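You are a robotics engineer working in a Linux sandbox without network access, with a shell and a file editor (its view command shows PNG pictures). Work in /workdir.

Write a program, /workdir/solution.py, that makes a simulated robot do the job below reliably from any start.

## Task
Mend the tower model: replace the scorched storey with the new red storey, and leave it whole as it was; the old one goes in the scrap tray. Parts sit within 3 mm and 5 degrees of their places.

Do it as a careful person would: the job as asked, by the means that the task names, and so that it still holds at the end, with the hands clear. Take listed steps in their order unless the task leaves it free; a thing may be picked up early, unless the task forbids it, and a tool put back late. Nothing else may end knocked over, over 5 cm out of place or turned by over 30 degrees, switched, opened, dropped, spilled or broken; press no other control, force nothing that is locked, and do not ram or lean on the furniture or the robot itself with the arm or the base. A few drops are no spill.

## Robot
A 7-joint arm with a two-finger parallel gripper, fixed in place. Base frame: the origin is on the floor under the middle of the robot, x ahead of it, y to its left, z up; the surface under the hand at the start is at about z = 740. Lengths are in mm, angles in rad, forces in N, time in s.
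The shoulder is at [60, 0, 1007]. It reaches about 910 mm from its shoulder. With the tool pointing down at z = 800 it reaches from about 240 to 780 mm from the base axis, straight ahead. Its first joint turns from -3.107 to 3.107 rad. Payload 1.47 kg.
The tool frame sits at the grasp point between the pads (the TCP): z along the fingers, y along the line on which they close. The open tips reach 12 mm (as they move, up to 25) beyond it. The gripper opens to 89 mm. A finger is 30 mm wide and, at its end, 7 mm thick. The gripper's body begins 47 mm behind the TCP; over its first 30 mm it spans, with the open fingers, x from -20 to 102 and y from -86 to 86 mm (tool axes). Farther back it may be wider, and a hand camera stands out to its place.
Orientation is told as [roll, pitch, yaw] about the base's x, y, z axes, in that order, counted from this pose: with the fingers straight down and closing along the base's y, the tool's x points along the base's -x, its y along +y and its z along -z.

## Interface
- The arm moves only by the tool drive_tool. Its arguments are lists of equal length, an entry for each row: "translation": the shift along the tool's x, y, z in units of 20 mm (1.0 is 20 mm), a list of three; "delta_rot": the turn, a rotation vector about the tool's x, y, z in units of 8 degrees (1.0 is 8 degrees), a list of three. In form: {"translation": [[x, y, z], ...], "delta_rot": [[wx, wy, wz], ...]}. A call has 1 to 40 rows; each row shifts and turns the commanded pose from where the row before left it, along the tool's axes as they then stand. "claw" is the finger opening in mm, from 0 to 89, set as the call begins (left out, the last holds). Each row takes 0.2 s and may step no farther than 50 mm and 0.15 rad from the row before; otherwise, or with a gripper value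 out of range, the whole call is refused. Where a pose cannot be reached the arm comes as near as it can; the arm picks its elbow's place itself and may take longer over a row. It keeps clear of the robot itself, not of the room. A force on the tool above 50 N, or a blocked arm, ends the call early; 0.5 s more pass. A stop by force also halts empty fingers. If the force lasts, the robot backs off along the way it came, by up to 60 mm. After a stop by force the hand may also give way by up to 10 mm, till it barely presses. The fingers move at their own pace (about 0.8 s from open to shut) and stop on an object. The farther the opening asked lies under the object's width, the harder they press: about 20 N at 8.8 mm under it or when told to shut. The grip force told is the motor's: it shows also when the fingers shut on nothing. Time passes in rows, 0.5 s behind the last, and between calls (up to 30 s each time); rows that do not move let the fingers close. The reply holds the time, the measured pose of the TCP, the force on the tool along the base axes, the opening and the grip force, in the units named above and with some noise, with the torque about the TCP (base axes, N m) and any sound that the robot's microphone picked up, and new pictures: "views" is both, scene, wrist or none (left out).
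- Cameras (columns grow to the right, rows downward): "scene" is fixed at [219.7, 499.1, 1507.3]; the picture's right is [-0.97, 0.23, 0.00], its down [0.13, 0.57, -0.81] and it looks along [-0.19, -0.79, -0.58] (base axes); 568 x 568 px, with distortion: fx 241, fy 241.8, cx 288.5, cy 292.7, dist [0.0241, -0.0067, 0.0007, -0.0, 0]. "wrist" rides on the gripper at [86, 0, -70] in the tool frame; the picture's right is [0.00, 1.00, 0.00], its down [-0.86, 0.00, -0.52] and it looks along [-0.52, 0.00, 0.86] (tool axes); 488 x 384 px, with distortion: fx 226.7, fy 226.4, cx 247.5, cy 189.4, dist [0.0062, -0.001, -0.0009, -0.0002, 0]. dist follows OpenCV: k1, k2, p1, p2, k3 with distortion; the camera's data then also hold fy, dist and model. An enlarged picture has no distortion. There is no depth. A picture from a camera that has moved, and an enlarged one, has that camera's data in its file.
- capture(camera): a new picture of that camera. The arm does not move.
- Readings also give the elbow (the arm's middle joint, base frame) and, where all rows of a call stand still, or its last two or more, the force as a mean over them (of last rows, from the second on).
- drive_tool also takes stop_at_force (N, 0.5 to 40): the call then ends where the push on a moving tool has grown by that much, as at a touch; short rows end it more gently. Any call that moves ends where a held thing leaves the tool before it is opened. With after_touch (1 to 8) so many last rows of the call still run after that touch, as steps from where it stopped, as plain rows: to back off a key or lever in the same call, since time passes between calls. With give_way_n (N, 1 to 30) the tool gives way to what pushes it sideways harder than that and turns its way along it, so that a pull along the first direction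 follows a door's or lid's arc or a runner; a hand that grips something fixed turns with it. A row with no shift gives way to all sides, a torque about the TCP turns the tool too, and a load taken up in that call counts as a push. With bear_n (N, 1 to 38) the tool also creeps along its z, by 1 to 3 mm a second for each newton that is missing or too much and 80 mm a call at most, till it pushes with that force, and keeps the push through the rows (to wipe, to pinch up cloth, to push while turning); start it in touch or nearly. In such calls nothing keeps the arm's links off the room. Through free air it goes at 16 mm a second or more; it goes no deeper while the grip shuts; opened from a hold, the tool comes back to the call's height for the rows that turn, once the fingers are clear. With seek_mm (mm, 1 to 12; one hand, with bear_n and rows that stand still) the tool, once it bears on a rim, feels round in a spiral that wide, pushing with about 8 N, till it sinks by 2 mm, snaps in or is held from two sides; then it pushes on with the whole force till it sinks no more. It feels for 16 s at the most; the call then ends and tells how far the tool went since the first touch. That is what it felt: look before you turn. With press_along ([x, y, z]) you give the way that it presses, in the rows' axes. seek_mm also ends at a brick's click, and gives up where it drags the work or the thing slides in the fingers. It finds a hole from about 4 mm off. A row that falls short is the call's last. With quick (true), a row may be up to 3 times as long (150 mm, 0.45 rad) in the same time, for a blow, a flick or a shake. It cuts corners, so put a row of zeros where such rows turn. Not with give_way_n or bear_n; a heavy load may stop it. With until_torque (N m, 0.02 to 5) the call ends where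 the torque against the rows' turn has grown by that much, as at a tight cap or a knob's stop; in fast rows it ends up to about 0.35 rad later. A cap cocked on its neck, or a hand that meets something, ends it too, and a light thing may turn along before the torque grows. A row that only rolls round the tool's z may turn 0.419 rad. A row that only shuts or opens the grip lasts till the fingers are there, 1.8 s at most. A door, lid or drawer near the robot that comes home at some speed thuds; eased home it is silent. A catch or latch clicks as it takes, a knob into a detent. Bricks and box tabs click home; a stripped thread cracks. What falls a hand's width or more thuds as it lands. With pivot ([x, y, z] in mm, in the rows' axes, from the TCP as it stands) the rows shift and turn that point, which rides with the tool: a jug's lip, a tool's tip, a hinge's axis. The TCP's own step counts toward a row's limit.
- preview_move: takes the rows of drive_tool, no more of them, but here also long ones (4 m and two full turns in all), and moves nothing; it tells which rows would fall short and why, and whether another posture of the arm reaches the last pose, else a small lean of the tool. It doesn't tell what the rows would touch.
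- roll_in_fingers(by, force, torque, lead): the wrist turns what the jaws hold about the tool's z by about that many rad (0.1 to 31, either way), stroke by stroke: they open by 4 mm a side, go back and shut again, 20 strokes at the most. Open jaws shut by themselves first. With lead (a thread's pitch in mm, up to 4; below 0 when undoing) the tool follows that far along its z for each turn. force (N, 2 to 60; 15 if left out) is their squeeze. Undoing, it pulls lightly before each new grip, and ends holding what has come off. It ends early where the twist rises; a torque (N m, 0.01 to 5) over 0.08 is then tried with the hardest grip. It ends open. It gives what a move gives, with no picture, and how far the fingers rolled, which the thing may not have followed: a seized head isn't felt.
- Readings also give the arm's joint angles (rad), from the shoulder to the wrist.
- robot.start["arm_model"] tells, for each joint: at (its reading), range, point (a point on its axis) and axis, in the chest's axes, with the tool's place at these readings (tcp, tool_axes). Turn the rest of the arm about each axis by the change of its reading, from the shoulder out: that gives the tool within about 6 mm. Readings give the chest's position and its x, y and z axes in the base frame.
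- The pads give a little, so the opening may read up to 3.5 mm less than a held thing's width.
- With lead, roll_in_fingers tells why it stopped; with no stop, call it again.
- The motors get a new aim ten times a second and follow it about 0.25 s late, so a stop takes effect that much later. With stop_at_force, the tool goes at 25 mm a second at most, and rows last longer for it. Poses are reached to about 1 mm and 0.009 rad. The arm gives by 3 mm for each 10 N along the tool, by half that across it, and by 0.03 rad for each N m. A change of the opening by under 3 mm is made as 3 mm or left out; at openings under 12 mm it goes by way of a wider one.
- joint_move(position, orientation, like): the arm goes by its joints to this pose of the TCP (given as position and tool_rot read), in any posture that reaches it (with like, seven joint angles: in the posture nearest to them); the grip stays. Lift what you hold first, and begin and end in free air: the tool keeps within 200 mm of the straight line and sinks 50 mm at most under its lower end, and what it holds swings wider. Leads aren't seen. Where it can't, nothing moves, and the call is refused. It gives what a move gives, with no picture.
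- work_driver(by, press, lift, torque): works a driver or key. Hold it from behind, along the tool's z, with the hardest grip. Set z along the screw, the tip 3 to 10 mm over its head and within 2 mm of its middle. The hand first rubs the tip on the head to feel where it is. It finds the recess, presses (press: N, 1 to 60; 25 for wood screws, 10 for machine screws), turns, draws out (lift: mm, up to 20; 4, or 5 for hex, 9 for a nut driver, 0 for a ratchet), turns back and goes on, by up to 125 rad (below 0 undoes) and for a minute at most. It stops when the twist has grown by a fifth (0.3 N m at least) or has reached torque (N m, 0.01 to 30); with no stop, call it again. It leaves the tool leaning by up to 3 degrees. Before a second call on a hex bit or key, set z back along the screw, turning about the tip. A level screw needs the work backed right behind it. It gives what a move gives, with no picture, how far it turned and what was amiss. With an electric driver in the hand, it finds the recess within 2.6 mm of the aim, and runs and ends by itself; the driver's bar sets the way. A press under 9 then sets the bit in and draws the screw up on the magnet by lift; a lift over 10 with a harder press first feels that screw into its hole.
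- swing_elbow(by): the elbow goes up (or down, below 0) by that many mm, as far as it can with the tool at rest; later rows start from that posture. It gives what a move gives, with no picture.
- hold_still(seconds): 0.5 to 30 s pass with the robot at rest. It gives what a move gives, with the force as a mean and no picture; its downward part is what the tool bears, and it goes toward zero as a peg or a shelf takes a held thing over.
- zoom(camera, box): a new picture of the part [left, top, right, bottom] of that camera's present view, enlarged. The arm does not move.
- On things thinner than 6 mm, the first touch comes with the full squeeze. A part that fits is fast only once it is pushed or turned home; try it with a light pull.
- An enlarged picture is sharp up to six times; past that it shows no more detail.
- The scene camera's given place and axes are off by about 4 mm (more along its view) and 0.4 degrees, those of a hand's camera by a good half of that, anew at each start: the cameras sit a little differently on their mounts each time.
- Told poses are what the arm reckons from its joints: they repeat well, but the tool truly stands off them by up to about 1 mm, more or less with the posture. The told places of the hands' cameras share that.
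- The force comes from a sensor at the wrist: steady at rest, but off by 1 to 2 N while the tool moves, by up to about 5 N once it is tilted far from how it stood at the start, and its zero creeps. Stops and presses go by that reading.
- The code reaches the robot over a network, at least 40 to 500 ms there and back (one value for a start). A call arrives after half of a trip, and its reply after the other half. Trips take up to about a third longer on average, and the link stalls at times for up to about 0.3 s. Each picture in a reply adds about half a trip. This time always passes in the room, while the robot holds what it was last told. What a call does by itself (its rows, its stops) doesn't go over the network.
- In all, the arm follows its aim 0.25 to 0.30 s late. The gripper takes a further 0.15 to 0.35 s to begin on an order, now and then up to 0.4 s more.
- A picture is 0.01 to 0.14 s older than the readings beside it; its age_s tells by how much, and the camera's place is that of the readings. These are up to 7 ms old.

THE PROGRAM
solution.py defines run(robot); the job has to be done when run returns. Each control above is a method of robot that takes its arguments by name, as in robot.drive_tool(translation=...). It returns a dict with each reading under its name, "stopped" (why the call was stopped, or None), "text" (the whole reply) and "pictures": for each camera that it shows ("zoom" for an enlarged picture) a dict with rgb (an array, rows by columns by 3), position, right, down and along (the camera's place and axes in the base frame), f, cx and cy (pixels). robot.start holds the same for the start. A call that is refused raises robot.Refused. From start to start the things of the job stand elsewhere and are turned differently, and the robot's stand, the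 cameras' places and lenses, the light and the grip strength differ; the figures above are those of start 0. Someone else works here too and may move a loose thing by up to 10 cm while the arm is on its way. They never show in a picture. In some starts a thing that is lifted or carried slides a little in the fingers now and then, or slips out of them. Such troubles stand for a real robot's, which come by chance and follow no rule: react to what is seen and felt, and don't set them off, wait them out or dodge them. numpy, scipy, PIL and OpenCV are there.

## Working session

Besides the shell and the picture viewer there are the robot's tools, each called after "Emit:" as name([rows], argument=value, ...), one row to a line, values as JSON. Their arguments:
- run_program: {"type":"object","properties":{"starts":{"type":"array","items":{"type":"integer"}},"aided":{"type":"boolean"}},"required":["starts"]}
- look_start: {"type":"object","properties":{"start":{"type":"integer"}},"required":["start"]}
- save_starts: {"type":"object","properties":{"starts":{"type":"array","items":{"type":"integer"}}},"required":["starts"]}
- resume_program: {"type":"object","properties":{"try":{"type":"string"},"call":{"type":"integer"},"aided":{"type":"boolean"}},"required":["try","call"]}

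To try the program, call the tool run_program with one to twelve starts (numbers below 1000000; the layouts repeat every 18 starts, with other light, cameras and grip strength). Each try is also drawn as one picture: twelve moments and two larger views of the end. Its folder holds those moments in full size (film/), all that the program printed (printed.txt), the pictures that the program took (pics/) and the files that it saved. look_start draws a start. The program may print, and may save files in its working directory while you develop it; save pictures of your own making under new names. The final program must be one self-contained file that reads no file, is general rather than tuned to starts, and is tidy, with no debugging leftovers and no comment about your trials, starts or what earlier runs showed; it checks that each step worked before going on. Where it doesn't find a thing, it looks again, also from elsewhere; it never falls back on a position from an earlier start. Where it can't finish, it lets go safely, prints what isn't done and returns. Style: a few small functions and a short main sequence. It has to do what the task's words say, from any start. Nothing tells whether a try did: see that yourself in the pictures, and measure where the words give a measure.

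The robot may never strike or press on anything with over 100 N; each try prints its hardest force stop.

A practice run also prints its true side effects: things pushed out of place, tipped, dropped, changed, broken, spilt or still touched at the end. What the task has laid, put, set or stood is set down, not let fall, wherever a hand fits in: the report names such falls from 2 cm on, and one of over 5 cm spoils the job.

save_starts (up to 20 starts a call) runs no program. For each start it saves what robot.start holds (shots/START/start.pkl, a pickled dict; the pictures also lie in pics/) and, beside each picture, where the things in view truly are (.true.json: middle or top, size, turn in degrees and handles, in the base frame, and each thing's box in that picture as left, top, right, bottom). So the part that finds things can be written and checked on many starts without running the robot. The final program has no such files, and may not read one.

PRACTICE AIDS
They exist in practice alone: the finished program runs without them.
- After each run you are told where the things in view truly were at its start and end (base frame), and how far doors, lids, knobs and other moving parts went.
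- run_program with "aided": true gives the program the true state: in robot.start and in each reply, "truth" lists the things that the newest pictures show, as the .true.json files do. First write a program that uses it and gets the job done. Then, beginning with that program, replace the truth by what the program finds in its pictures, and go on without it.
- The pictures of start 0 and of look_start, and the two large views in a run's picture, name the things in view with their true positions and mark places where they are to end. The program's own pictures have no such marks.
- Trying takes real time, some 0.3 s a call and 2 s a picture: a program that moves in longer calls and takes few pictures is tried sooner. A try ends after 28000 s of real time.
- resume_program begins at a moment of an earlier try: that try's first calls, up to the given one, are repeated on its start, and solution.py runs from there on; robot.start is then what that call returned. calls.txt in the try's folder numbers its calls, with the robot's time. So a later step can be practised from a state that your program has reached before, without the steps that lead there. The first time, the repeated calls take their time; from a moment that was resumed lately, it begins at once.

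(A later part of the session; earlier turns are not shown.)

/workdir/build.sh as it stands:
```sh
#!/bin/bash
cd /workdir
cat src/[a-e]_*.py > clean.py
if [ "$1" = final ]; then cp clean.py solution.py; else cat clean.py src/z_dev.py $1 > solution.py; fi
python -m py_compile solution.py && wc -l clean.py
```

```bash
cd /workdir && cat src/e_job.py src/z_dev.py; cat summ.py ed.py
```

```text
# ---------------------------------------------------------------- looking

class Scout:
    """Moves the hand about the table, and finds and measures what is on it."""

    def __init__(self, robot):
        self.arm, self.room = Arm(robot), Room()
        self.eye = Eye(robot, self.arm)

    def travel(self, goal, opening=None):
        """Goes round what is on the table to the goal; tells whether there is a way."""
        blocks = hand_blocks(self.arm.opening)
        if opening:
            blocks = np.concatenate([blocks, hand_blocks(opening)])
        if self.arm.held:
            blocks = np.concatenate([blocks, moved(inv(self.arm.pose), self.arm.held.blocks())])
        stops = within_reach(goal) and route(self.arm, goal, blocks, self.room.obstacles(self.arm.held))
        for stop in stops or []:
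            self.arm.move(stop, **({'claw': float(opening)} if opening else {}))
        return bool(stops)

    def measure(self, thing, guesses=(), spread=LOOSE):
        """Looks for the thing where it should be and corrects its pose; tells whether it is there."""
        expected, spread = thing.pose, spread if thing in self.room.parts else UPRIGHT
        view = self.eye.look(thing.centre(), 0.75 * thing.size.max())
        thing.missing = not best_fit(thing, view, self.room.blocks(thing), [expected, *guesses], 10, spread)
        if thing.missing:
            thing.pose = expected
        return not thing.missing

    def has_room(self, thing, view):
        """Whether the thing can be where it seems. What it has knocked away from there goes missing."""
        blocks = thing.blocks()
        crossed = [other for other in self.room.things(thing)
                   if not other.missing and clearance(blocks, other.blocks()) < -12]
        if (blocks[..., 2].min() < TABLE_Z - 12 or clearance(blocks, self.room.clutter) < -12
                or any(self.room.on_board(o) and not looks_gone(o, view, self.room.clutter) for o in crossed)):
            return False
        for other in crossed:
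            other.missing = True
        return True

    def spot(self, thing):
        """Tries the patches of the thing's colour that can be seen from here."""
        wide, last, others = self.eye.look(), thing.pose, self.room.blocks(thing)
        lookalikes = [b for other in self.room.things(thing) for b in other.blocks()
                      if other.paint == thing.paint and not other.missing]
        camera = wide.camera()[:3, 3]
        for patch in blobs(wide, thing.paint, lookalikes, 5):
            rays = wide.rays(patch)
            ray = unit(rays.min(0) + rays.max(0))
            distance = (TABLE_Z + 15 - camera[2]) / min(ray[2], -0.05)
            radius = norm(rays - ray, axis=1).max() * distance
            if not 0.3 < radius / thing.size.max() < 2 or distance > 900:
                continue
            point = camera + distance * ray
            view = self.eye.look(point, max(1.3 * radius, 0.8 * thing.size.max()))
            outlines = [o for o in blobs(view, thing.paint, lookalikes, 7)
                        if cv2.pointPolygonTest(o, view.pixels(point).tolist(), False) > 0]
            if (outlines and recognise(thing, view, others, outlines[0], thing not in self.room.parts)
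                    and self.has_room(thing, wide)):
                thing.missing = False
                return True
        thing.pose = last
        return False

    def lookouts(self, first=None):
        """Poses of the hand from which the table can be seen, beginning with this point of it."""
        points = [self.room.place(x, y) for x, y in ((40, 0), (280, 30), (-220, -20), (0, -200))]
        hands = []
        for twist, point in itertools.product((0, 1.4, -1.4), ([] if first is None else [first]) + points):
            hands += list(filter(within_reach, [aimed(point, 380, twist, 0.55), aimed(point, 450, twist, 0.7)]))[:1]
        return hands

    def rise(self):
        return any(self.travel(hand, 89) for hand in self.lookouts())

    def search(self, thing, skip=0):
        """Looks for the thing from here and then from elsewhere, skipping so many of these places at first."""
        hands = [self.arm.pose] + self.lookouts(None if thing.pose is None else np.r_[thing.centre()[:2], TABLE_Z])
        for hand in hands[skip:] + hands[:skip]:
            if hand is self.arm.pose or self.travel(hand, 89):
                if self.spot(thing) or (thing.pose is not None and self.measure(thing)):
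                    return
        raise Stuck(f'the {thing.name} was not found')

    def review(self, but):
        """Makes sure that the loose things round the hand still lie where they were seen."""
        view = self.eye.look()
        for thing in self.room.things(but):
            expected, close = thing.pose, apart(thing.centre(), self.arm.pose[:3, 3]) < 230
            if close and not self.room.on_board(thing) and looks_gone(thing, view, self.room.blocks(thing)):
                if not self.measure(thing) or not near(thing.pose, expected, 8, 8):
                    raise Mishap(f'the {thing.name} is not where it was seen')

    def find_tower(self):
        """Finds the tower, then measures it and the camera's true place from several sides."""
        room = self.room
        levels = [(room.board, 0.0)] + [(part, BOARD + STOREY * i) for i, part in enumerate(room.before)]
        whole = Thing('tower', [(b + (0, 0, z), paint) for part, z in levels for b, paint in part.pieces])
        turns = bearing(self.arm.pose[:3, 3]) + np.array([0, -0.5, 0.5, -1, 1, -1.5, 1.5])
        hands = [aimed(around(turn, 550, TABLE_Z), 480, 0, 0.55) for turn in turns]
        while not self.spot(whole):
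            if not hands:
                raise Stuck('the tower was not found')
            self.arm.move(hands.pop(0))
        views = []
        for sight in ((0, 0.3, 0), (1.5, 0.55, 0.4), (-1.5, 0.55, -0.4), (0, 0.75, 0), None):
            for part, z in levels:
                part.pose, part.missing = raised(whole.pose, z), False
            middle = room.place() + (0, 0, 125)
            if sight and self.travel(aimed(middle, 290, *sight), 89):
                views.append(self.eye.look(middle, 150))
                fit(whole, views, room.clutter, 6, (9, 9, 2, 0.003, 0.003, 0.1), (2.5,) * 3 + (0.004,) * 3)
        if sum(rate(whole, view, room.clutter)[0] for view in views) < 2:
            raise Stuck('the tower does not look as expected')

    def note_clutter(self):
        """Marks what stands white on the table, such as the leaflet, as a heap to keep clear of."""
        view = self.eye.look()
        grid = np.array([[self.room.place(x, y) for x in range(-450, 451, 10)] for y in range(-300, 451, 10)])
        shown = view.shows(grid.reshape(-1, 3), self.room.blocks()).reshape(grid.shape[:2])
        white = (shown & (view.likeness(view.colours(grid), 'paper') > 0.3)).astype(np.uint8)
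        white = cv2.morphologyEx(white, cv2.MORPH_OPEN, np.ones((3, 3), np.uint8))
        white = cv2.morphologyEx(white, cv2.MORPH_CLOSE, np.ones((15, 15), np.uint8))
        heights = np.minimum(40 * cv2.distanceTransform(white, cv2.DIST_L2, 3), 280)
        self.room.clutter = np.array([
            point + block((-10, 10), (-10, 10), (0, height))
            for point, height in zip(grid[::2, ::2].reshape(-1, 3), heights[::2, ::2].ravel()) if height > 0
        ]).reshape(-1, 8, 3)


# ---------------------------------------------------------------- handling

class Worker(Scout):
    """Carries and stacks the parts, and checks each step."""

    def confirm(self, thing, expected):
        if not self.measure(thing) or not near(thing.pose, expected, 4, 4):
            raise Mishap(f'the {thing.name} is not where it should be')

    def take(self, part, plan, wary):
        """Closes in on the part, looking at it on the way, and lifts it."""
        seen = part.pose
        if not self.travel(backed(seen @ plan.grasp), plan.opening):
            raise Mishap(f'there is no clear way to the {part.name}')
        if wary:
            self.review(part)
        for distance in (45, 0, 0):
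            self.confirm(part, seen)
            if not self.arm.home_in(backed(part.pose @ plan.grasp, distance)):
                self.room.blocked.append(part.pose @ plan.grasp)
                raise Mishap(f'the hand touched something on its way to the {part.name}')
        self.arm.grip(0)
        if abs(self.arm.opening - plan.width) < 5:
            self.arm.held, self.arm.width, part.pose = part, plan.width, squared_up(part, self.arm.pose)
            if not self.arm.move(raised(self.arm.pose, LIFT), 5, stop_at_force=10):
                return
            self.arm.lower(LIFT, 2)
        self.let_go()
        part.missing = True
        raise Mishap(f'the {part.name} did not come with the hand')

    def hold_over(self, goal, offset):
        """Sees how the part sits in the fingers and brings it to this offset from the goal."""
        part, hand = self.arm.held, self.arm.pose
        slid = [hand @ pose((0, 0, sink), (0, angle, 0)) @ inv(hand) @ part.pose
                for sink, angle in ((9, 0), (3, 0.2), (3, -0.2), (3, 0.4), (3, -0.4))]
        gripped = abs(hand[:3, 1] @ part.pose[:3, :3]) > 0.7
        if not self.measure(part, slid, np.r_[np.where(gripped, 1, 10), np.where(gripped, 0.2, 0.015)]):
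            raise Mishap(f'the {part.name} is not seen in the fingers')
        if not self.arm.home_in(pose(offset) @ goal @ inv(part.pose) @ self.arm.pose):
            self.room.blocked.append(goal @ inv(part.pose) @ self.arm.pose)
            raise Mishap(f'something is in the way of the {part.name}')

    def put(self, part, plan, support, wary):
        """Sets the held part down at the goal and lets go of it once it is borne there."""
        if not self.travel(raised(plan.goal, LIFT) @ plan.grasp):
            raise Mishap(f'there is no clear way for the {part.name}')
        if wary:
            self.review(part)
        self.hold_over(plan.goal, (0, 0, 20))
        for x, y in ((0, 0), (0, 0), (1.5, 0), (-1.5, 0), (0, 1.5), (0, -1.5)):
            self.hold_over(plan.goal, (x, y, 12))
            self.arm.lower(22, 1.5)
            if part.pose[2, 3] - plan.goal[2, 3] < 5:
                part.fallen = False
                self.let_go()
                self.measure(part)
                return
            self.arm.move(raised(self.arm.pose, 8), 4)
        if support:
            support.missing = True
        raise Mishap(f'the {part.name} does not go down')

    def let_go(self):
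        self.arm.held = None
        self.arm.grip(min(self.arm.opening + 11, 89))
        self.arm.move(backed(self.arm.pose), 12)

    def carry(self, wary):
        """Makes the move that is due, or else one that makes it possible."""
        for part, goals, support in self.room.tasks():
            for poses, leeway in ((p, w) for p in itertools.chain([goals], self.room.detours(part)) for w in (5, 2)):
                plan = choose(self.room, self.arm, part, poses, leeway)
                if not plan:
                    continue
                support = support if poses is goals else None
                if support in self.room.parts:
                    self.travel(backed(plan.goal @ plan.grasp, 20), plan.opening)
                    self.confirm(support, support.pose)
                    plan = plan._replace(goal=self.room.seat_on(support))
                self.take(part, plan, wary)
                self.put(part, plan, support, wary)
                return
        part = next(self.room.tasks())[0]
        part.missing = True
        raise Mishap(f'there is no grasp on the {part.name}')

    def set_aside(self):
        """Sets the held part down on the free table, turned as it is."""
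        part = self.arm.held
        grasp, turn = inv(part.pose) @ self.arm.pose, turn_of(part.pose)
        with suppress(Mishap):
            self.arm.move(raised(self.arm.pose, 15), 5, stop_at_force=10)
            for place in self.room.free_places(part, 50)[:120:6]:
                if self.travel(raised(resting(part, place, 0, turn), LIFT) @ grasp):
                    break
        if self.arm.held:
            self.arm.lower(part.blocks()[..., 2].min() - TABLE_Z + 20, 2.5)
            part.missing = True
            self.let_go()

    def recover(self):
        """Gets the hand empty and clear after a mishap."""
        with suppress(Mishap):
            if self.arm.held:
                self.set_aside()
            else:
                self.arm.move(backed(self.arm.pose, 50), 5, stop_at_force=15)

    def mend(self):
        """Moves one part after another until all is in place, whatever befalls them on the way."""
        moves = failures = 0
        while self.room.undone():
            try:
                if (self.arm.wound_up() or failures > 2) and self.rise():
                    self.arm.unwind()
                for thing in (self.room.tray, *self.room.parts) * 2:
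                    if thing.missing:
                        self.search(thing, max(failures - 2, 0))
                if self.room.undone():
                    self.carry(wary=not failures)
                moves, failures = moves + 1, 0
            except Mishap as mishap:
                print(f'{mishap}; trying again')
                self.recover()
                moves, failures = moves + 1, failures + 1
            if (failures > 8 or moves > 40) and self.room.undone():
                raise Stuck('too many attempts went wrong')


def run(robot):
    worker = Worker(robot)
    try:
        worker.find_tower()
        worker.note_clutter()
        worker.mend()
        print('The tower is mended.')
    except (Stuck, Mishap, robot.Refused) as trouble:
        print(f'Stopped: {trouble}. Not done: {"; ".join(worker.room.undone())}.')
        worker.recover()
    if worker.room.board.pose is not None:
        with suppress(Mishap):
            worker.rise()


# ================= development harness (not part of the final program)
import pickle as _pk, time as _tm, traceback as _tb, sys as _sys
_run = run
_LOG = open('log.txt', 'w', buffering=1)
_VIEWS = []
_T = {}
_NAMES = {'roof': 'model roof', 'baseboard': 'tower baseboard', 'tower': 'tower baseboard'}
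_STATE = {'t': 0, 'n': 0}
def _log(*a): print('%6.1f #%d' % (_STATE['t'], _STATE['n']), *a, file=_LOG)
def _f(v, d=1): return '[' + ' '.join('%.*f' % (d, x) for x in v) + ']'
def _desc(frame):
    return _f(frame[:3, 3]) + ' yaw %.1f tilt %.1f' % (np.degrees(np.arctan2(frame[1, 0], frame[0, 0])), np.degrees(np.arccos(np.clip(frame[2, 2], -1, 1))))
def _truth(thing):
    t = _T.get(_NAMES.get(thing.name, thing.name))
    if not t or 'centre' not in t or thing.pose is None: return ''
    lo, hi = thing.solids.reshape(-1, 3).min(0), thing.solids.reshape(-1, 3).max(0)
    c = moved(thing.pose, (lo + hi) / 2) - (0, 0, .5 * ('storey' in thing.name))
    if thing.name in ('tower', 'baseboard'): c = moved(thing.pose, np.array([0, 0, 12.]))
    e = (np.degrees(np.arctan2(thing.pose[1, 0], thing.pose[0, 0])) - t['yaw'] + 180) % 360 - 180
    return ' ERR ' + _f(c - t['centre']) + ' %.1f truetilt %s' % (e, t.get('tilt'))
class _Spy:
    def __init__(s, robot): s.r = robot; s.start = robot.start; s.Refused = robot.Refused; s.note(robot.start)
    def note(s, o):
        for t in o.get('truth') or []: _T[t['name']] = {**_T.get(t['name'], {}), **t}
        _STATE['t'] = o.get('time_s', _STATE['t'])
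    def __getattr__(s, name):
        def call(**k):
            o = getattr(s.r, name)(**k); _STATE['n'] += 1; s.note(o)
            if name == 'drive_tool':
                extra = [x for x in o if x.startswith('out of')]
                _log('   drive', len(k['translation']), {a: b for a, b in k.items() if a not in ('translation', 'delta_rot')}, o['position'], o['tool_rot'], 'F', o['wrist_force'], 'op', o['opening'], 'j', _f(o['joint angles']), 'el %.0f' % o['elbow'][2], o['stopped'] or '', extra or '')
            elif name == 'joint_move': _log('   JOINT', o['position'], o['joint angles'], o['stopped'])
            elif name == 'preview_move' and 'would fall short' in o: _log('   preview', o['would fall short'][-110:])
            return o
        return call
def _wrap(owner, name, show):
    f = getattr(owner, name) if owner else globals()[name]
    def g(*a, **k):
        t = _tm.process_time()
        try: r = f(*a, **k)
        except Exception as e: _log(name, 'raised', repr(e)); raise
        _log(name, show(r, *a, **k), '(%.1fs)' % (_tm.process_time() - t)); return r
    if owner: setattr(owner, name, g)
    else: globals()[name] = g
_look = Eye.look
def _look2(self, *a, **k):
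    v = _look(self, *a, **k); v.n = _STATE['n']
    _VIEWS.append(dict(n=v.n, told=v.told, f=v.f, centre=v.centre, opening=self.arm.opening, correction=self.correction, truth=dict(_T), poses={t.name: t.pose for t in _W[0].room.things()}, fits=[]))
    return v
Eye.look = _look2
def _rates(thing, view, others):
    try: scan = scan_edges(thing, view, others, 2)
    except Exception: return (0, 0, 0)
    found = (scan.steps * (abs(scan.offsets) < thing.size.max() / 120 + scan.grain) * (1 - .6 * scan.outside)).max(1)[scan.outline] > 0.35
    return (found.sum() / max(len(found), thing.size[:2].sum() / 4), scan.inside[:, :scan.inside.shape[1] // 2 + 1].max(1).mean(), *sorted(rate_marks(thing, view, others)))
def _bf(r, thing, view, others, guesses, reach, spread):
    q = _rates(thing, view, others) if thing.pose is not None else (0, 0, 0)
    _VIEWS[-1]['fits'].append((thing.name, thing.pose, q, guesses, reach, spread))
    return '%s n=%d %s %s ' % (thing.name, len(guesses), 'ok' if r else 'NO', _f(q, 2)) + (_desc(thing.pose) + _truth(thing) if thing.pose is not None else '')
_wrap(None, 'best_fit', _bf)
_wrap(None, 'choose', lambda r, room, arm, part, goals, lee: '%s %d goals lee %d -> %s' % (part.name, len(goals), lee, r and (_f(r[0][:3, 3]), float(r[1]), _f(posture_of(part.pose @ r[0])[3:], 2), _f(posture_of(r.goal @ r[0])[3:], 2), _desc(inv(room.board.pose) @ r.goal))))
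_wrap(None, 'route', lambda r, *a: r and [_f(s[:3, 3], 0) for s in r])
_wrap(Scout, 'find_tower', lambda r, w: _desc(w.room.board.pose) + _truth(w.room.board) + ' corr ' + _f(step(np.eye(4), w.eye.correction), 4))
_wrap(Scout, 'note_clutter', lambda r, w: len(w.room.clutter))
_wrap(Scout, 'spot', lambda r, w, t, *a, **k: (t.name, r))
_wrap(Worker, 'put', lambda r, w, p, plan, *a: '=========== ' + p.name + ' ' + _desc(inv(w.room.board.pose) @ p.pose) + ' off ' + _f(step(plan.goal, p.pose) * [1, 1, 1, 57.3, 57.3, 57.3]))
_wrap(Worker, 'carry', lambda r, *a, **k: '')
_gone = looks_gone
def looks_gone(thing, view, others):
    r = _gone(thing, view, others)
    if r: _log('GONE?', thing.name)
    return r
_lg = Worker.let_go
def _lg2(self):
    if self.arm.held: _log('release', self.arm.held.name, _desc(inv(self.room.board.pose) @ self.arm.held.pose))
    _lg(self)
Worker.let_go = _lg2
_ho = Worker.hold_over
def _ho2(self, goal, offset):
    part = self.arm.held; a = inv(self.arm.pose) @ part.pose
    _ho(self, goal, offset)
    d = step(np.eye(4), inv(self.arm.pose) @ part.pose @ inv(a)) * [1, 1, 1, 57.3, 57.3, 57.3]
    if abs(d).max() > 2.5: _log('SLID', part.name, _f(d))
Worker.hold_over = _ho2
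_W = []
_init = Worker.__init__
def _init2(self, robot): _W.append(self); _init(self, robot)
Worker.__init__ = _init2
def run(robot):
    try: _run(_Spy(robot))
    finally:
        w = _W[0]
        _pk.dump(dict(views=_VIEWS, mount=w.eye.mount, table=w.eye.table, clutter=w.room.clutter), open('views.pkl', 'wb'))
        print('t=%.0f calls=%d cpu=%.0f' % (_STATE['t'], _STATE['n'], _tm.process_time()))
import sys,glob,re,numpy as np
for run in sorted(sum([glob.glob(f'runs/{a}_start*') for a in sys.argv[1:]],[]),key=lambda r:(r[:8],int(r.split('start')[1].split('_')[0]))):
    L=open(run+'/log.txt').read().split('\n')
    print('##',run, [l[l.index('yaw'):] for l in L if ' find_tower' in l and 'yaw' in l], sum('=====' in l for l in L),'puts')
    low=[l[:170] for l in L if 'SLID' in l or 'carry raised' in l or re.search(r'n=[16] NO',l) or ((m:=re.search(r'n=[16] ok \[(\S+) ([\d.]+)',l)) and (float(m[1])<0.8 or float(m[2])<0.7))]
    for l in low[:10]: print('   ',l)
    if len(low)>10: print('    ... %d low'%len(low))
def sub(path, old, new, count=1):
    s = open(path).read()
    assert s.count(old) >= 1, (path, old[:60])
    assert count != 1 or s.count(old) == 1, ('not unique', path, old[:60])
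    open(path, 'w').write(s.replace(old, new))
def between(path, start, end, new):
    s = open(path).read(); a = s.index(start); b = s.index(end, a) if end else len(s)
    open(path, 'w').write(s[:a] + new + s[b:])
A, B, C, D, E, Z = ['/workdir/src/' + n + '.py' for n in ('a_geometry', 'b_vision', 'c_arm', 'd_plan', 'e_job', 'z_dev')]
```

```bash
cd /workdir && grep -n -E "DROPPED|carry raised|=====|choose.*\(|JOINT|SLID" runs/019_start0/log.txt | grep -v "None" | cut -c1-200 | head -90
```

```text
20:  25.3 #20 choose roof 20 goals lee 5 -> ('[0.0 0.0 32.0]', 54.0, '[-0.00 -0.00 -0.01]', '[0.00 0.00 0.26]', '[165.0 -60.0 0.0] yaw 0.0 tilt 0.1') (0.1s)
44:  57.8 #44 put =========== roof [165.1 -59.9 0.5] yaw -0.1 tilt 0.3 off [0.1 0.1 0.5 -0.2 0.1 -0.1] (0.3s)
46:  57.8 #45 choose white storey 20 goals lee 5 -> ('[0.0 0.0 27.5]', 54.0, '[-0.00 -0.00 -0.01]', '[0.00 0.00 -0.01]', '[-0.0 -180.0 0.0] yaw 0.0 tilt 0.1') (0.3s)
69:  87.2 #68 put =========== white storey [0.6 -178.7 1.3] yaw 0.1 tilt 0.2 off [0.6 1.3 1.3 -0.1 0.1 0.1] (0.3s)
71:  87.2 #69 choose blue storey 20 goals lee 5 -> ('[0.0 0.0 27.5]', 54.0, '[-0.00 -0.00 -0.01]', '[0.00 0.00 0.21]', '[105.0 -195.0 0.0] yaw 0.0 tilt 0.1') (0.3s)
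87: 110.8 #86 DROPPED blue storey [105.6 -147.6 282.7] yaw -23.8 tilt 63.3
88: 110.8 #86 carry raised Mishap('the blue storey was dropped')
97: 120.5 #94 choose yellow storey 20 goals lee 5 -> ('[0.0 0.0 27.5]', 54.0, '[-0.00 -0.00 -0.01]', '[0.00 0.00 0.21]', '[105.0 -195.0 0.0] yaw 0.0 tilt 0.1') (0.3s)
120: 149.5 #115 put =========== yellow storey [104.9 -194.2 1.0] yaw -0.2 tilt 0.3 off [-0.1 0.8 1.0 -0.2 0.1 -0.2] (0.3s)
122: 149.5 #116 choose cream storey 18 goals lee 5 -> ('[0.0 0.0 27.5]', 54.0, '[-0.00 -0.00 -0.01]', '[0.00 0.00 -0.23]', '[-105.0 -195.0 -0.0] yaw 0.0 tilt 0.1') (0.3s)
146: 179.1 #140 put =========== cream storey [-105.5 -194.6 1.1] yaw -0.2 tilt 0.3 off [-0.5 0.4 1.1 -0.2 -0.0 -0.2] (0.3s)
148: 179.1 #141 choose scorched storey 12 goals lee 5 -> ('[0.0 -6.8 34.3]', 54.0, '[-0.25 -0.25 -0.01]', '[-0.25 -0.25 0.43]', '[330.5 52.9 5.1] yaw 0.0 tilt 0.1') (0.2s)
170: 207.4 #163 put =========== scorched storey [329.9 53.3 5.5] yaw 0.2 tilt 0.7 off [-0.6 0.4 0.4 -0.5 -0.1 0.2] (0.3s)
172: 207.4 #164 choose blue storey 20 goals lee 5 -> ('[-17.2 0.0 33.3]', 80.0, '[-1.01 -0.31 -0.07]', '[-0.37 0.37 2.00]', '[270.0 -120.0 0.0] yaw 0.0 tilt 0.1') (0.2s)
178: 214.2 #170 carry raised Mishap('the blue storey is not where it should be')
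183: 217.5 #174 choose blue storey 20 goals lee 5 -> ('[-24.7 0.0 27.8]', 80.0, '[-1.18 -0.35 -0.06]', '[-0.25 0.25 1.98]', '[270.0 -120.0 0.0] yaw 0.0 tilt 0.1') (0.2s)
189: 222.2 #179 carry raised Mishap('the blue storey is not where it should be')
194: 225.3 #183 choose blue storey 20 goals lee 5 -> ('[-24.7 0.0 27.8]', 80.0, '[-1.18 -0.35 -0.06]', '[-0.25 0.25 1.98]', '[270.0 -120.0 0.0] yaw 0.0 tilt 0.1') (0.2s)
217: 256.8 #204 put =========== blue storey [270.8 -119.5 0.4] yaw -0.4 tilt 0.3 off [0.8 0.5 0.4 -0.0 -0.2 -0.4] (0.3s)
219: 256.8 #205 choose red storey 1 goals lee 5 -> ('[0.0 0.0 27.5]', 54.0, '[0.00 -0.01 1.56]', '[0.00 0.00 -0.01]', '[-0.0 0.1 47.0] yaw 0.0 tilt 0.1') (0.1s)
245: 293.3 #231 put =========== red storey [1.6 -0.7 47.4] yaw 0.1 tilt 0.1 off [0.6 -0.3 -0.0 -0.0 0.1 -0.2] (0.3s)
247: 293.3 #232 choose cream storey 1 goals lee 5 -> ('[0.0 0.0 27.5]', 54.0, '[0.00 0.00 -0.24]', '[0.00 0.00 -0.01]', '[1.6 -0.7 78.4] yaw 0.1 tilt 0.1') (0.1s)
264: 315.5 #250 DROPPED cream storey [-15.5 -27.2 185.3] yaw -12.7 tilt 32.4
265: 315.5 #250 carry raised Mishap('the cream storey was dropped')
279: 325.9 #258 choose cream storey 32 goals lee 2 -> ('[0.0 8.5 -7.9]', 54.0, '[-0.46 0.24 1.63]', '[-0.74 -0.74 -0.33]', '[-210.0 -15.4 40.0] yaw 0.0 tilt 90.1') (0.4s)
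296: 352.4 #273 carry raised Mishap('the cream storey is not seen in the fingers')
315: 371.7 #286 choose cream storey 32 goals lee 5 -> ('[0.0 -24.0 15.5]', 54.0, '[-0.00 -0.01 -0.26]', '[0.00 0.00 -0.32]', '[-210.0 -15.4 40.0] yaw 0.0 tilt 90.1') (0.4s)
330: 390.1 #299 carry raised Mishap('the cream storey is not seen in the fingers')
351: 411.4 #314 choose cream storey 32 goals lee 5 -> ('[0.0 -24.0 15.5]', 54.0, '[-0.01 -0.01 -0.26]', '[0.00 0.00 -0.32]', '[-210.0 -15.4 40.0] yaw 0.0 tilt 90.1') (0.4s)
366: 428.5 #327 carry raised Mishap('the cream storey is not seen in the fingers')
387: 449.2 #342 choose cream storey 32 goals lee 5 -> ('[0.0 -24.0 15.5]', 54.0, '[-0.00 -0.01 -0.26]', '[0.00 0.00 -0.32]', '[-210.0 -15.4 40.0] yaw 0.0 tilt 90.1') (0.4s)
403: 469.4 #356 carry raised Mishap('the cream storey is not seen in the fingers')
425: 490.0 #372 choose cream storey 32 goals lee 5 -> ('[0.0 -24.0 15.5]', 54.0, '[-0.00 -0.00 -0.27]', '[0.00 0.00 -0.32]', '[-210.0 -15.4 40.0] yaw 0.0 tilt 90.1') (0.4s)
439: 507.5 #384 carry raised Mishap('the cream storey is not seen in the fingers')
461: 528.4 #400 choose cream storey 32 goals lee 5 -> ('[0.0 -24.0 15.5]', 54.0, '[-0.01 -0.01 -0.27]', '[0.00 0.00 -0.32]', '[-210.0 -15.4 40.0] yaw 0.0 tilt 90.1') (0.4s)
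477: 546.9 #414 carry raised Mishap('the cream storey is not seen in the fingers')
499: 567.9 #430 choose cream storey 32 goals lee 5 -> ('[0.0 -24.0 15.5]', 54.0, '[-0.01 -0.02 -0.26]', '[0.00 0.00 -0.32]', '[-210.0 -15.4 40.0] yaw 0.0 tilt 90.1') (0.4s)
517: 588.7 #446 carry raised Mishap('the cream storey is not seen in the fingers')
538: 612.0 #461 choose cream storey 32 goals lee 5 -> ('[0.0 -24.0 15.5]', 54.0, '[-0.01 -0.01 -0.27]', '[0.00 0.00 -0.32]', '[-210.0 -15.4 40.0] yaw 0.0 tilt 90.1') (0.4s)
554: 632.5 #475 carry raised Mishap('the cream storey is not seen in the fingers')
```

```bash
cd /workdir && sed -n '264,365p' runs/019_start0/log.txt | grep -v preview | cut -c1-230; ./build.sh; python rep.py runs/019_start0 256 269 273 285 295 299 323 327
```

```text
 315.5 #250 DROPPED cream storey [-15.5 -27.2 185.3] yaw -12.7 tilt 32.4
 315.5 #250 carry raised Mishap('the cream storey was dropped')
 318.2 #251    drive 10 {'stop_at_force': 15} [509.8, -395.6, 990.7] [0.134, 0.551, 2.204] F [0.0, 0.6, 0.3] op 88.4 j [0.6 0.8 -1.5 2.0 0.9 0.7 -0.2] el 1209  
 318.2 #252 route ['[372 -345 1063]'] (0.0s)
 320.1 #253    drive 5 {'claw': 89.0} [372.5, -344.4, 1063.1] [0.0, 0.555, 2.3] F [0.2, 0.9, 0.9] op 88.4 j [1.2 0.7 -2.3 2.3 0.9 0.9 -0.6] el 1245  
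 323.6 #254    JOINT [503.0, -488.9, 1254.9] [-0.637, 0.0, -0.201, 1.899, -0.03, 0.0, 0.026] None
 325.9 #255    JOINT [350.8, -320.0, 1158.0] [-0.794, -0.4, -0.03, 1.997, -0.017, 1.204, 0.012] None
 325.9 #257 best_fit cream storey n=20 ok [0.99 1.00 0.50 0.67] [416.3 -427.3 779.6] yaw -45.2 tilt 171.2 ERR [-0.8 -0.6 1.9] -0.2 truetilt 169 (0.2s)
 325.9 #257 best_fit cream storey n=4 ok [0.97 1.00 0.50 0.67] [416.2 -427.3 779.9] yaw -45.2 tilt 170.2 ERR [-0.5 -0.6 2.3] -0.2 truetilt 169 (0.1s)
 325.9 #257 spot ('cream storey', True) (0.4s)
 325.9 #257 choose cream storey 1 goals lee 5 -> None (0.0s)
 325.9 #257 choose cream storey 1 goals lee 2 -> None (0.0s)
 325.9 #257 choose cream storey 20 goals lee 5 -> None (0.2s)
 325.9 #257 choose cream storey 20 goals lee 2 -> None (0.2s)
 325.9 #257 choose cream storey 32 goals lee 5 -> None (0.5s)
 325.9 #258 choose cream storey 32 goals lee 2 -> ('[0.0 8.5 -7.9]', 54.0, '[-0.46 0.24 1.63]', '[-0.74 -0.74 -0.33]', '[-210.0 -15.4 40.0] yaw 0.0 tilt 90.1') (0.4s)
 325.9 #259 route ['[423 -406 840]'] (0.0s)
 333.4 #260    drive 19 {'claw': 65.0} [424.2, -407.1, 839.8] [0.192, -0.484, -2.451] F [0.2, 0.5, 0.0] op 64.5 j [-0.7 0.4 0.0 2.0 -0.8 0.8 -0.9] el 1260  
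 333.4 #261 best_fit cream storey n=1 ok [0.98 0.94 0.67 0.67] [416.0 -427.5 777.2] yaw -45.0 tilt 168.6 ERR [-0.2 -0.8 -0.2] -0.0 truetilt 169 (0.0s)
 335.2 #262    drive 4 {'stop_at_force': 6} [417.2, -412.8, 823.3] [0.213, -0.459, -2.465] F [0.1, 0.2, 0.1] op 64.5 j [-0.7 0.4 0.0 2.0 -0.8 0.7 -0.9] el 1258  
 336.1 #263    drive 1 {'stop_at_force': 6} [417.1, -412.8, 823.5] [0.213, -0.459, -2.454] F [-0.3, 0.3, 0.1] op 64.5 j [-0.7 0.4 0.0 2.0 -0.8 0.7 -0.9] el 1258  
 336.1 #264 best_fit cream storey n=1 ok [0.97 0.91 0.67 0.67] [416.1 -427.7 777.2] yaw -45.0 tilt 168.6 ERR [-0.1 -1.0 -0.2] 0.0 truetilt 169 (0.0s)
 338.9 #265    drive 9 {'stop_at_force': 6} [408.7, -432.9, 783.8] [0.213, -0.459, -2.456] F [0.1, 0.2, 0.1] op 64.5 j [-0.7 0.5 -0.0 2.0 -0.8 0.6 -0.8] el 1240  
 338.9 #266 best_fit cream storey n=1 ok [0.97 0.94 0.46 0.63 0.67] [416.0 -427.8 777.1] yaw -45.1 tilt 168.8 ERR [-0.3 -1.1 -0.3] -0.1 truetilt 169 (0.0s)
 341.3 #267    drive 1 {'claw': 0.0} [409.0, -432.8, 784.1] [0.213, -0.46, -2.454] F [-0.2, 0.5, 0.1] op 54.1 j [-0.7 0.5 -0.0 2.0 -0.8 0.6 -0.8] el 1240  
 344.2 #268    drive 11 {'stop_at_force': 10} [409.6, -432.6, 834.9] [0.213, -0.46, -2.454] F [-0.2, 0.3, -0.7] op 54.1 j [-0.8 0.4 -0.0 2.0 -0.8 0.7 -0.9] el 1259  
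 344.2 #269 route ['[410 -433 911]', '[666 -299 911]', '[666 -299 821]'] (0.0s)
 345.7 #270    drive 3 {} [409.1, -432.9, 910.0] [0.211, -0.46, -2.454] F [-0.2, 0.3, -0.4] op 54.1 j [-0.8 0.3 0.0 2.0 -0.7 0.9 -1.1] el 1277  
 351.0 #271    drive 23 {} [665.8, -298.3, 911.2] [-0.002, 1.049, 2.358] F [-0.1, 0.1, -0.3] op 54.1 j [-0.3 0.4 -0.1 1.9 -2.1 0.3 2.3] el 1249  
 352.4 #272    drive 3 {} [665.7, -299.7, 821.9] [0.0, 1.049, 2.358] F [0.1, 0.2, 0.2] op 54.1 j [-0.4 0.6 -0.0 1.8 -2.4 0.4 2.6] el 1215  
 352.4 #273 best_fit cream storey n=6 NO [0.59 0.94 0.00 0.66] [674.0 -309.7 828.1] yaw -135.0 tilt 79.7 ERR [2.8 -3.7 1.0] 0.0 truetilt 90 (0.1s)
 352.4 #273 put raised Mishap('the cream storey is not seen in the fingers')
 352.4 #273 carry raised Mishap('the cream storey is not seen in the fingers')
 354.3 #274    drive 4 {'stop_at_force': 10} [665.2, -299.6, 836.7] [0.0, 1.047, 2.36] F [0.3, 0.1, -0.7] op 54.1 j [-0.4 0.6 -0.0 1.8 -2.3 0.4 2.6] el 1222  
 354.3 #275 route ['[602 -300 821]'] (0.0s)
 355.9 #276    drive 2 {} [602.1, -298.6, 821.0] [0.0, 1.047, 2.358] F [0.1, 0.3, -0.4] op 54.1 j [-0.5 0.5 0.0 2.1 -2.5 0.5 2.7] el 1243  
 361.3 #277    drive 28 {'stop_at_force': 5} [601.8, -299.5, 771.2] [0.002, 1.049, 2.359] F [0.3, 0.4, 1.3] op 54.1 j [-0.4 0.6 0.0 2.0 -2.6 0.6 2.8] el 1219 stopped in row 24: the force on the tool changed by as much as was asked
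 361.3 #277 release cream storey [-164.7 -60.8 40.1] yaw 0.1 tilt 90.1
 362.6 #278    drive 1 {'claw': 65.1} [601.8, -299.5, 771.1] [0.002, 1.049, 2.359] F [0.2, 0.4, 0.5] op 64.5 j [-0.4 0.6 0.0 2.0 -2.6 0.6 2.8] el 1219  
 364.5 #279    drive 6 {} [565.0, -262.5, 801.1] [0.002, 1.049, 2.361] F [0.3, 0.2, 0.5] op 64.5 j [-0.4 0.4 0.0 2.2 -2.5 0.6 2.8] el 1254  
 364.5 #280 route ['[372 -345 1063]'] (0.0s)
 367.8 #281    drive 10 {'claw': 89.0} [372.0, -344.1, 1062.7] [-0.005, 0.546, 2.297] F [-0.1, 0.1, 0.2] op 88.4 j [-0.2 -0.5 -0.6 2.4 -0.5 0.7 0.4] el 1284  
 369.4 #282    JOINT [503.0, -489.4, 1255.3] [-0.749, 0.0, -0.087, 1.892, 0.002, 0.016, -0.002] None
 371.7 #283    JOINT [350.5, -320.4, 1158.3] [-0.806, -0.403, -0.021, 2.0, -0.012, 1.201, 0.012] None
 371.7 #285 best_fit cream storey n=24 ok [0.91 0.91 -0.15 0.59 0.82] [606.4 -305.3 780.3] yaw -134.5 tilt 89.5 ERR [-0.7 -1.0 -0.0] 0.5 truetilt 90 (0.4s)
 371.7 #285 best_fit cream storey n=4 ok [0.91 0.91 -0.15 0.59 0.82] [606.3 -305.3 780.5] yaw -134.5 tilt 89.5 ERR [-0.8 -1.0 0.2] 0.5 truetilt 90 (0.1s)
 371.7 #285 spot ('cream storey', True) (0.6s)
 371.7 #285 choose cream storey 1 goals lee 5 -> None (0.0s)
 371.7 #285 choose cream storey 1 goals lee 2 -> None (0.0s)
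 371.7 #285 choose cream storey 20 goals lee 5 -> None (0.1s)
 371.7 #285 choose cream storey 20 goals lee 2 -> None (0.1s)
 371.7 #286 choose cream storey 32 goals lee 5 -> ('[0.0 -24.0 15.5]', 54.0, '[-0.00 -0.01 -0.26]', '[0.00 0.00 -0.32]', '[-210.0 -15.4 40.0] yaw 0.0 tilt 90.1') (0.4s)
 371.7 #287 route ['[617 -316 865]'] (0.0s)
 377.8 #288    drive 12 {'claw': 72.5} [617.2, -314.7, 864.3] [-0.001, 0.007, 2.367] F [-0.1, 0.2, -0.1] op 72.3 j [-0.6 0.7 0.1 1.4 -0.1 1.1 0.3] el 1203  
 377.8 #289 best_fit cream storey n=1 ok [0.85 1.00 0.62 0.67 0.68] [606.6 -305.8 780.4] yaw -134.7 tilt 90.0 ERR [-0.5 -1.5 -0.1] 0.3 truetilt 90 (0.0s)
 379.6 #290    drive 4 {'stop_at_force': 6} [616.6, -317.1, 849.4] [-0.002, 0.005, 2.365] F [-0.4, 0.2, 0.2] op 72.3 j [-0.6 0.7 0.1 1.4 -0.1 1.0 0.3] el 1199  
 380.5 #291    drive 1 {'stop_at_force': 6} [617.7, -317.1, 849.5] [-0.002, 0.007, 2.365] F [-0.4, 0.3, 0.0] op 72.3 j [-0.6 0.7 0.1 1.4 -0.1 1.0 0.3] el 1198  
 380.5 #292 best_fit cream storey n=1 ok [0.84 1.00 0.66 0.75 0.80] [606.9 -305.8 780.3] yaw -134.7 tilt 90.0 ERR [-0.2 -1.5 -0.2] 0.3 truetilt 90 (0.0s)
 383.5 #293    drive 10 {'stop_at_force': 6} [617.9, -316.8, 804.0] [-0.002, 0.005, 2.365] F [-0.4, 0.2, 0.1] op 72.3 j [-0.6 0.8 0.1 1.4 -0.1 1.0 0.3] el 1183  
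 383.5 #294 best_fit cream storey n=1 ok [0.84 1.00 0.48 0.67 0.75] [606.8 -305.6 779.9] yaw -135.0 tilt 89.9 ERR [-0.4 -1.4 -0.5] 0.0 truetilt 90 (0.0s)
 385.8 #295    drive 1 {'claw': 0.0} [618.0, -316.7, 804.2] [-0.002, 0.007, 2.365] F [-0.5, 0.1, -0.1] op 54.1 j [-0.6 0.8 0.1 1.4 -0.1 1.0 0.3] el 1183  
 388.7 #296    drive 11 {'stop_at_force': 10} [617.8, -316.8, 854.5] [-0.004, 0.007, 2.365] F [0.0, 0.2, -0.7] op 54.1 j [-0.6 0.7 0.1 1.4 -0.1 1.1 0.3] el 1200  
 388.7 #297 route ['[682 -316 853]'] (0.0s)
 390.1 #298    drive 2 {} [681.7, -316.4, 852.8] [0.004, 0.002, 2.363] F [0.0, 0.1, -0.2] op 54.1 j [-0.5 1.0 0.1 0.9 -0.1 1.3 0.3] el 1129  
 390.1 #299 best_fit cream storey n=6 NO [0.60 1.00 0.46 0.68 0.75] [669.8 -305.1 828.0] yaw -134.8 tilt 90.5 ERR [-0.4 -0.9 -0.7] 0.2 truetilt 90 (0.1s)
 390.1 #299 put raised Mishap('the cream storey is not seen in the fingers')
 390.1 #299 carry raised Mishap('the cream storey is not seen in the fingers')
 391.9 #300    drive 4 {'stop_at_force': 10} [681.7, -315.9, 867.1] [0.002, 0.0, 2.357] F [-0.3, 0.3, -0.9] op 54.1 j [-0.5 1.0 0.1 0.9 -0.1 1.3 0.4] el 1130  
 391.9 #301 route ['[619 -316 854]'] (0.0s)
 393.4 #302    drive 2 {} [618.7, -316.0, 854.4] [0.0, 0.0, 2.365] F [-0.9, 0.4, -0.5] op 54.1 j [-0.6 0.7 0.1 1.4 -0.1 1.1 0.3] el 1198  
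 398.9 #303    drive 29 {'stop_at_force': 5} [619.8, -316.5, 804.3] [-0.002, 0.004, 2.367] F [0.1, 0.1, 0.2] op 54.1 j [-0.6 0.8 0.1 1.4 -0.1 1.0 0.3] el 1182 stopped in row 24: the force on the tool changed by as much as was aske
 398.9 #303 release cream storey [-165.3 -59.5 40.9] yaw 0.6 tilt 90.2
 400.4 #304    drive 1 {'claw': 65.1} [619.7, -316.6, 804.3] [0.002, -0.004, 2.365] F [-0.5, 0.1, 0.1] op 65.5 j [-0.6 0.8 0.1 1.4 -0.1 1.0 0.3] el 1180  
 402.1 #305    drive 5 {} [619.4, -316.0, 864.2] [0.002, -0.002, 2.367] F [-0.1, 0.2, -0.5] op 65.5 j [-0.6 0.7 0.1 1.4 -0.1 1.1 0.3] el 1199  
 402.1 #306 route ['[372 -345 1063]'] (0.0s)
 405.1 #307    drive 10 {'claw': 89.0} [370.9, -344.0, 1062.2] [-0.001, 0.555, 2.302] F [-0.2, 0.4, 0.3] op 88.4 j [-0.7 -0.4 -0.1 2.4 -0.1 0.6 0.1] el 1295  
 406.9 #308    JOINT [502.4, -489.7, 1255.5] [-0.782, 0.0, -0.058, 1.894, -0.03, 0.012, 0.028] None
 409.3 #309    JOINT [349.7, -320.8, 1157.7] [-0.813, -0.403, -0.016, 2.002, -0.01, 1.201, 0.009] None
 409.3 #310 route ['[447 -219 1064]'] (0.0s)
 411.4 #311    drive 6 {'claw': 89.0} [447.0, -217.7, 1064.8] [0.004, 0.548, 2.63] F [-0.3, 0.3, 0.0] op 88.4 j [-0.6 -0.5 0.1 2.5 0.1 0.7 -0.1] el 1288  
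 411.4 #313 best_fit cream storey n=24 ok [0.82 0.89 -0.14 0.42 0.70] [606.3 -305.5 781.3] yaw -134.6 tilt 89.4 ERR [-1.9 -1.2 1.0] 0.4 truetilt 90 (0.4s)
 411.4 #313 best_fit cream storey n=4 ok [0.82 0.89 -0.14 0.42 0.70] [606.2 -305.5 781.4] yaw -134.6 tilt 89.4 ERR [-1.9 -1.1 1.1] 0.4 truetilt 90 (0.1s)
 411.4 #313 spot ('cream storey', True) (0.6s)
 411.4 #313 choose cream storey 1 goals lee 5 -> None (0.0s)
 411.4 #313 choose cream storey 1 goals lee 2 -> None (0.0s)
 411.4 #313 choose cream storey 20 goals lee 5 -> None (0.2s)
 411.4 #313 choose cream storey 20 goals lee 2 -> None (0.2s)
 411.4 #314 choose cream storey 32 goals lee 5 -> ('[0.0 -24.0 15.5]', 54.0, '[-0.01 -0.01 -0.26]', '[0.00 0.00 -0.32]', '[-210.0 -15.4 40.0] yaw 0.0 tilt 90.1') (0.4s)
 411.4 #315 route ['[617 -316 866]'] (0.0s)
 416.4 #316    drive 8 {'claw': 72.5} [617.2, -315.9, 864.5] [-0.002, 0.005, 2.361] F [-0.3, 0.1, -0.3] op 72.3 j [-0.6 0.7 0.1 1.4 -0.1 1.1 0.3] el 1202  
 416.4 #317 best_fit cream storey n=1 ok [0.82 1.00 0.64 0.70 0.80] [607.2 -305.8 780.6] yaw -134.5 tilt 90.0 ERR [-0.9 -1.5 0.1] 0.5 truetilt 90 (0.0s)
 418.0 #318    drive 3 {'stop_at_force': 6} [618.0, -315.9, 849.8] [-0.002, 0.007, 2.361] F [0.2, -0.1, -0.1] op 72.3 j [-0.6 0.7 0.1 1.4 -0.1 1.0 0.3] el 1198  
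 418.9 #319    drive 1 {'stop_at_force': 6} [618.0, -317.2, 850.3] [-0.003, 0.007, 2.361] F [-0.5, 0.2, 0.0] op 72.3 j [-0.6 0.7 0.1 1.4 -0.1 1.0 0.3] el 1198  
 418.9 #320 best_fit cream storey n=1 ok [0.78 1.00 0.63 0.67 0.75] [607.2 -306.0 780.1] yaw -134.3 tilt 89.9 ERR [-0.8 -1.6 -0.3] 0.7 truetilt 90 (0.0s)
 421.9 #321    drive 10 {'stop_at_force': 6} [618.4, -317.1, 804.1] [-0.002, 0.007, 2.361] F [-0.3, 0.4, 0.3] op 72.3 j [-0.6 0.8 0.1 1.4 -0.1 1.0 0.3] el 1184  
 421.9 #322 best_fit cream storey n=1 ok [0.79 1.00 0.49 0.66 0.75] [607.2 -306.1 780.0] yaw -134.6 tilt 89.9 ERR [-0.9 -1.7 -0.5] 0.4 truetilt 90 (0.0s)
 424.3 #323    drive 1 {'claw': 0.0} [618.6, -317.0, 804.7] [-0.002, 0.007, 2.361] F [-0.4, 0.4, 2.6] op 54.1 j [-0.6 0.8 0.1 1.4 -0.1 1.0 0.3] el 1184  
 427.2 #324    drive 11 {'stop_at_force': 10} [618.4, -316.9, 853.9] [-0.003, 0.008, 2.361] F [-0.4, 0.3, -0.8] op 54.1 j [-0.6 0.7 0.1 1.4 -0.1 1.1 0.3] el 1199  
 427.2 #325 route ['[682 -316 853]'] (0.0s)
 428.5 #326    drive 2 {} [681.7, -316.4, 853.3] [0.002, 0.001, 2.36] F [-0.3, 0.2, -0.3] op 54.1 j [-0.5 1.0 0.1 0.9 -0.1 1.3 0.3] el 1129  
 428.5 #327 best_fit cream storey n=6 NO [0.62 1.00 0.48 0.63 0.75] [669.9 -305.4 828.6] yaw -135.0 tilt 90.5 ERR [-0.3 -1.2 -0.1] 0.0 truetilt 90 (0.1s)
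 428.5 #327 put raised Mishap('the cream storey is not seen in the fingers')
1131 clean.pyTraceback (most recent call last):
  File "/workdir/rep.py", line 44, in <module>
    V={v.n:v for v in load(sys.argv[1])}; sheet([show(V[int(n)]) for n in sys.argv[2:]],4)
                                                      ~^^^^^^^^
KeyError: 269
```

```bash
cd /workdir && python rep.py runs/019_start0 257 266 273 285 294 299 322 327; grep -n -B3 -A2 "not seen in the fingers" runs/019_start6/log.txt | cut -c1-220; grep -n "n=1 NO\|not where" runs/019_start0/log.txt | cut -c1-220;  grep -c JOINT runs/01[4-9]*/log.txt
```

```text
571- 647.7 #492 route ['[368 -306 845]'] (0.0s)
572- 651.6 #493    drive 14 {} [368.2, -306.8, 845.3] [-0.841, 0.366, 1.192] F [0.0, -0.1, -0.5] op 39.2 j [-2.0 0.6 1.3 2.9 0.4 -0.9 0.3] el 1232  
573- 651.6 #495 best_fit roof n=6 NO [0.68 0.91 0.50] [371.9 -303.7 813.1] yaw -174.1 tilt 45.8 ERR [-2.3 -0.4 3.4] 5.9 truetilt 45 (0.1s)
574: 651.6 #495 put raised Mishap('the roof is not seen in the fingers')
575: 651.6 #495 carry raised Mishap('the roof is not seen in the fingers')
576- 654.0 #496    drive 4 {'stop_at_force': 10} [367.8, -306.4, 859.1] [-0.84, 0.367, 1.194] F [-0.2, -0.2, -0.6] op 39.2 j [-2.1 0.6 1.4 2.9 0.4 -0.9 0.3] el 1247  
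577- 654.0 #497 route ['[358 -296 845]'] (0.0s)
177: 214.2 #170 best_fit blue storey n=1 NO [1.00 0.95 -0.22 0.26 0.50] [256.8 -535.0 766.7] yaw -75.1 tilt 90.2 ERR [-1.1 -0.9 -0.9] 17.9 truetilt 90 (0.0s)
178: 214.2 #170 carry raised Mishap('the blue storey is not where it should be')
188: 222.2 #179 best_fit blue storey n=1 NO [1.00 0.89 -0.28 0.31 0.50] [256.7 -534.8 766.5] yaw -75.0 tilt 90.2 ERR [-1.2 -0.7 -1.0] 18.0 truetilt 90 (0.0s)
189: 222.2 #179 carry raised Mishap('the blue storey is not where it should be')
runs/014_start11/log.txt:0
runs/014_start12/log.txt:0
runs/014_start2/log.txt:0
runs/014_start4/log.txt:0
runs/014_start7/log.txt:0
runs/014_start9/log.txt:0
runs/015_start12/log.txt:0
runs/015_start13/log.txt:0
runs/015_start14/log.txt:0
runs/015_start16/log.txt:0
runs/015_start17/log.txt:0
runs/015_start3/log.txt:0
runs/016_start1/log.txt:0
runs/016_start10/log.txt:0
runs/016_start14/log.txt:0
runs/016_start3/log.txt:0
runs/016_start6/log.txt:0
runs/016_start8/log.txt:0
runs/017_start14/log.txt:0
runs/018_start14/log.txt:0
runs/019_start0/log.txt:18
runs/019_start1/log.txt:0
runs/019_start10/log.txt:2
runs/019_start14/log.txt:2
runs/019_start5/log.txt:0
runs/019_start6/log.txt:0
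```

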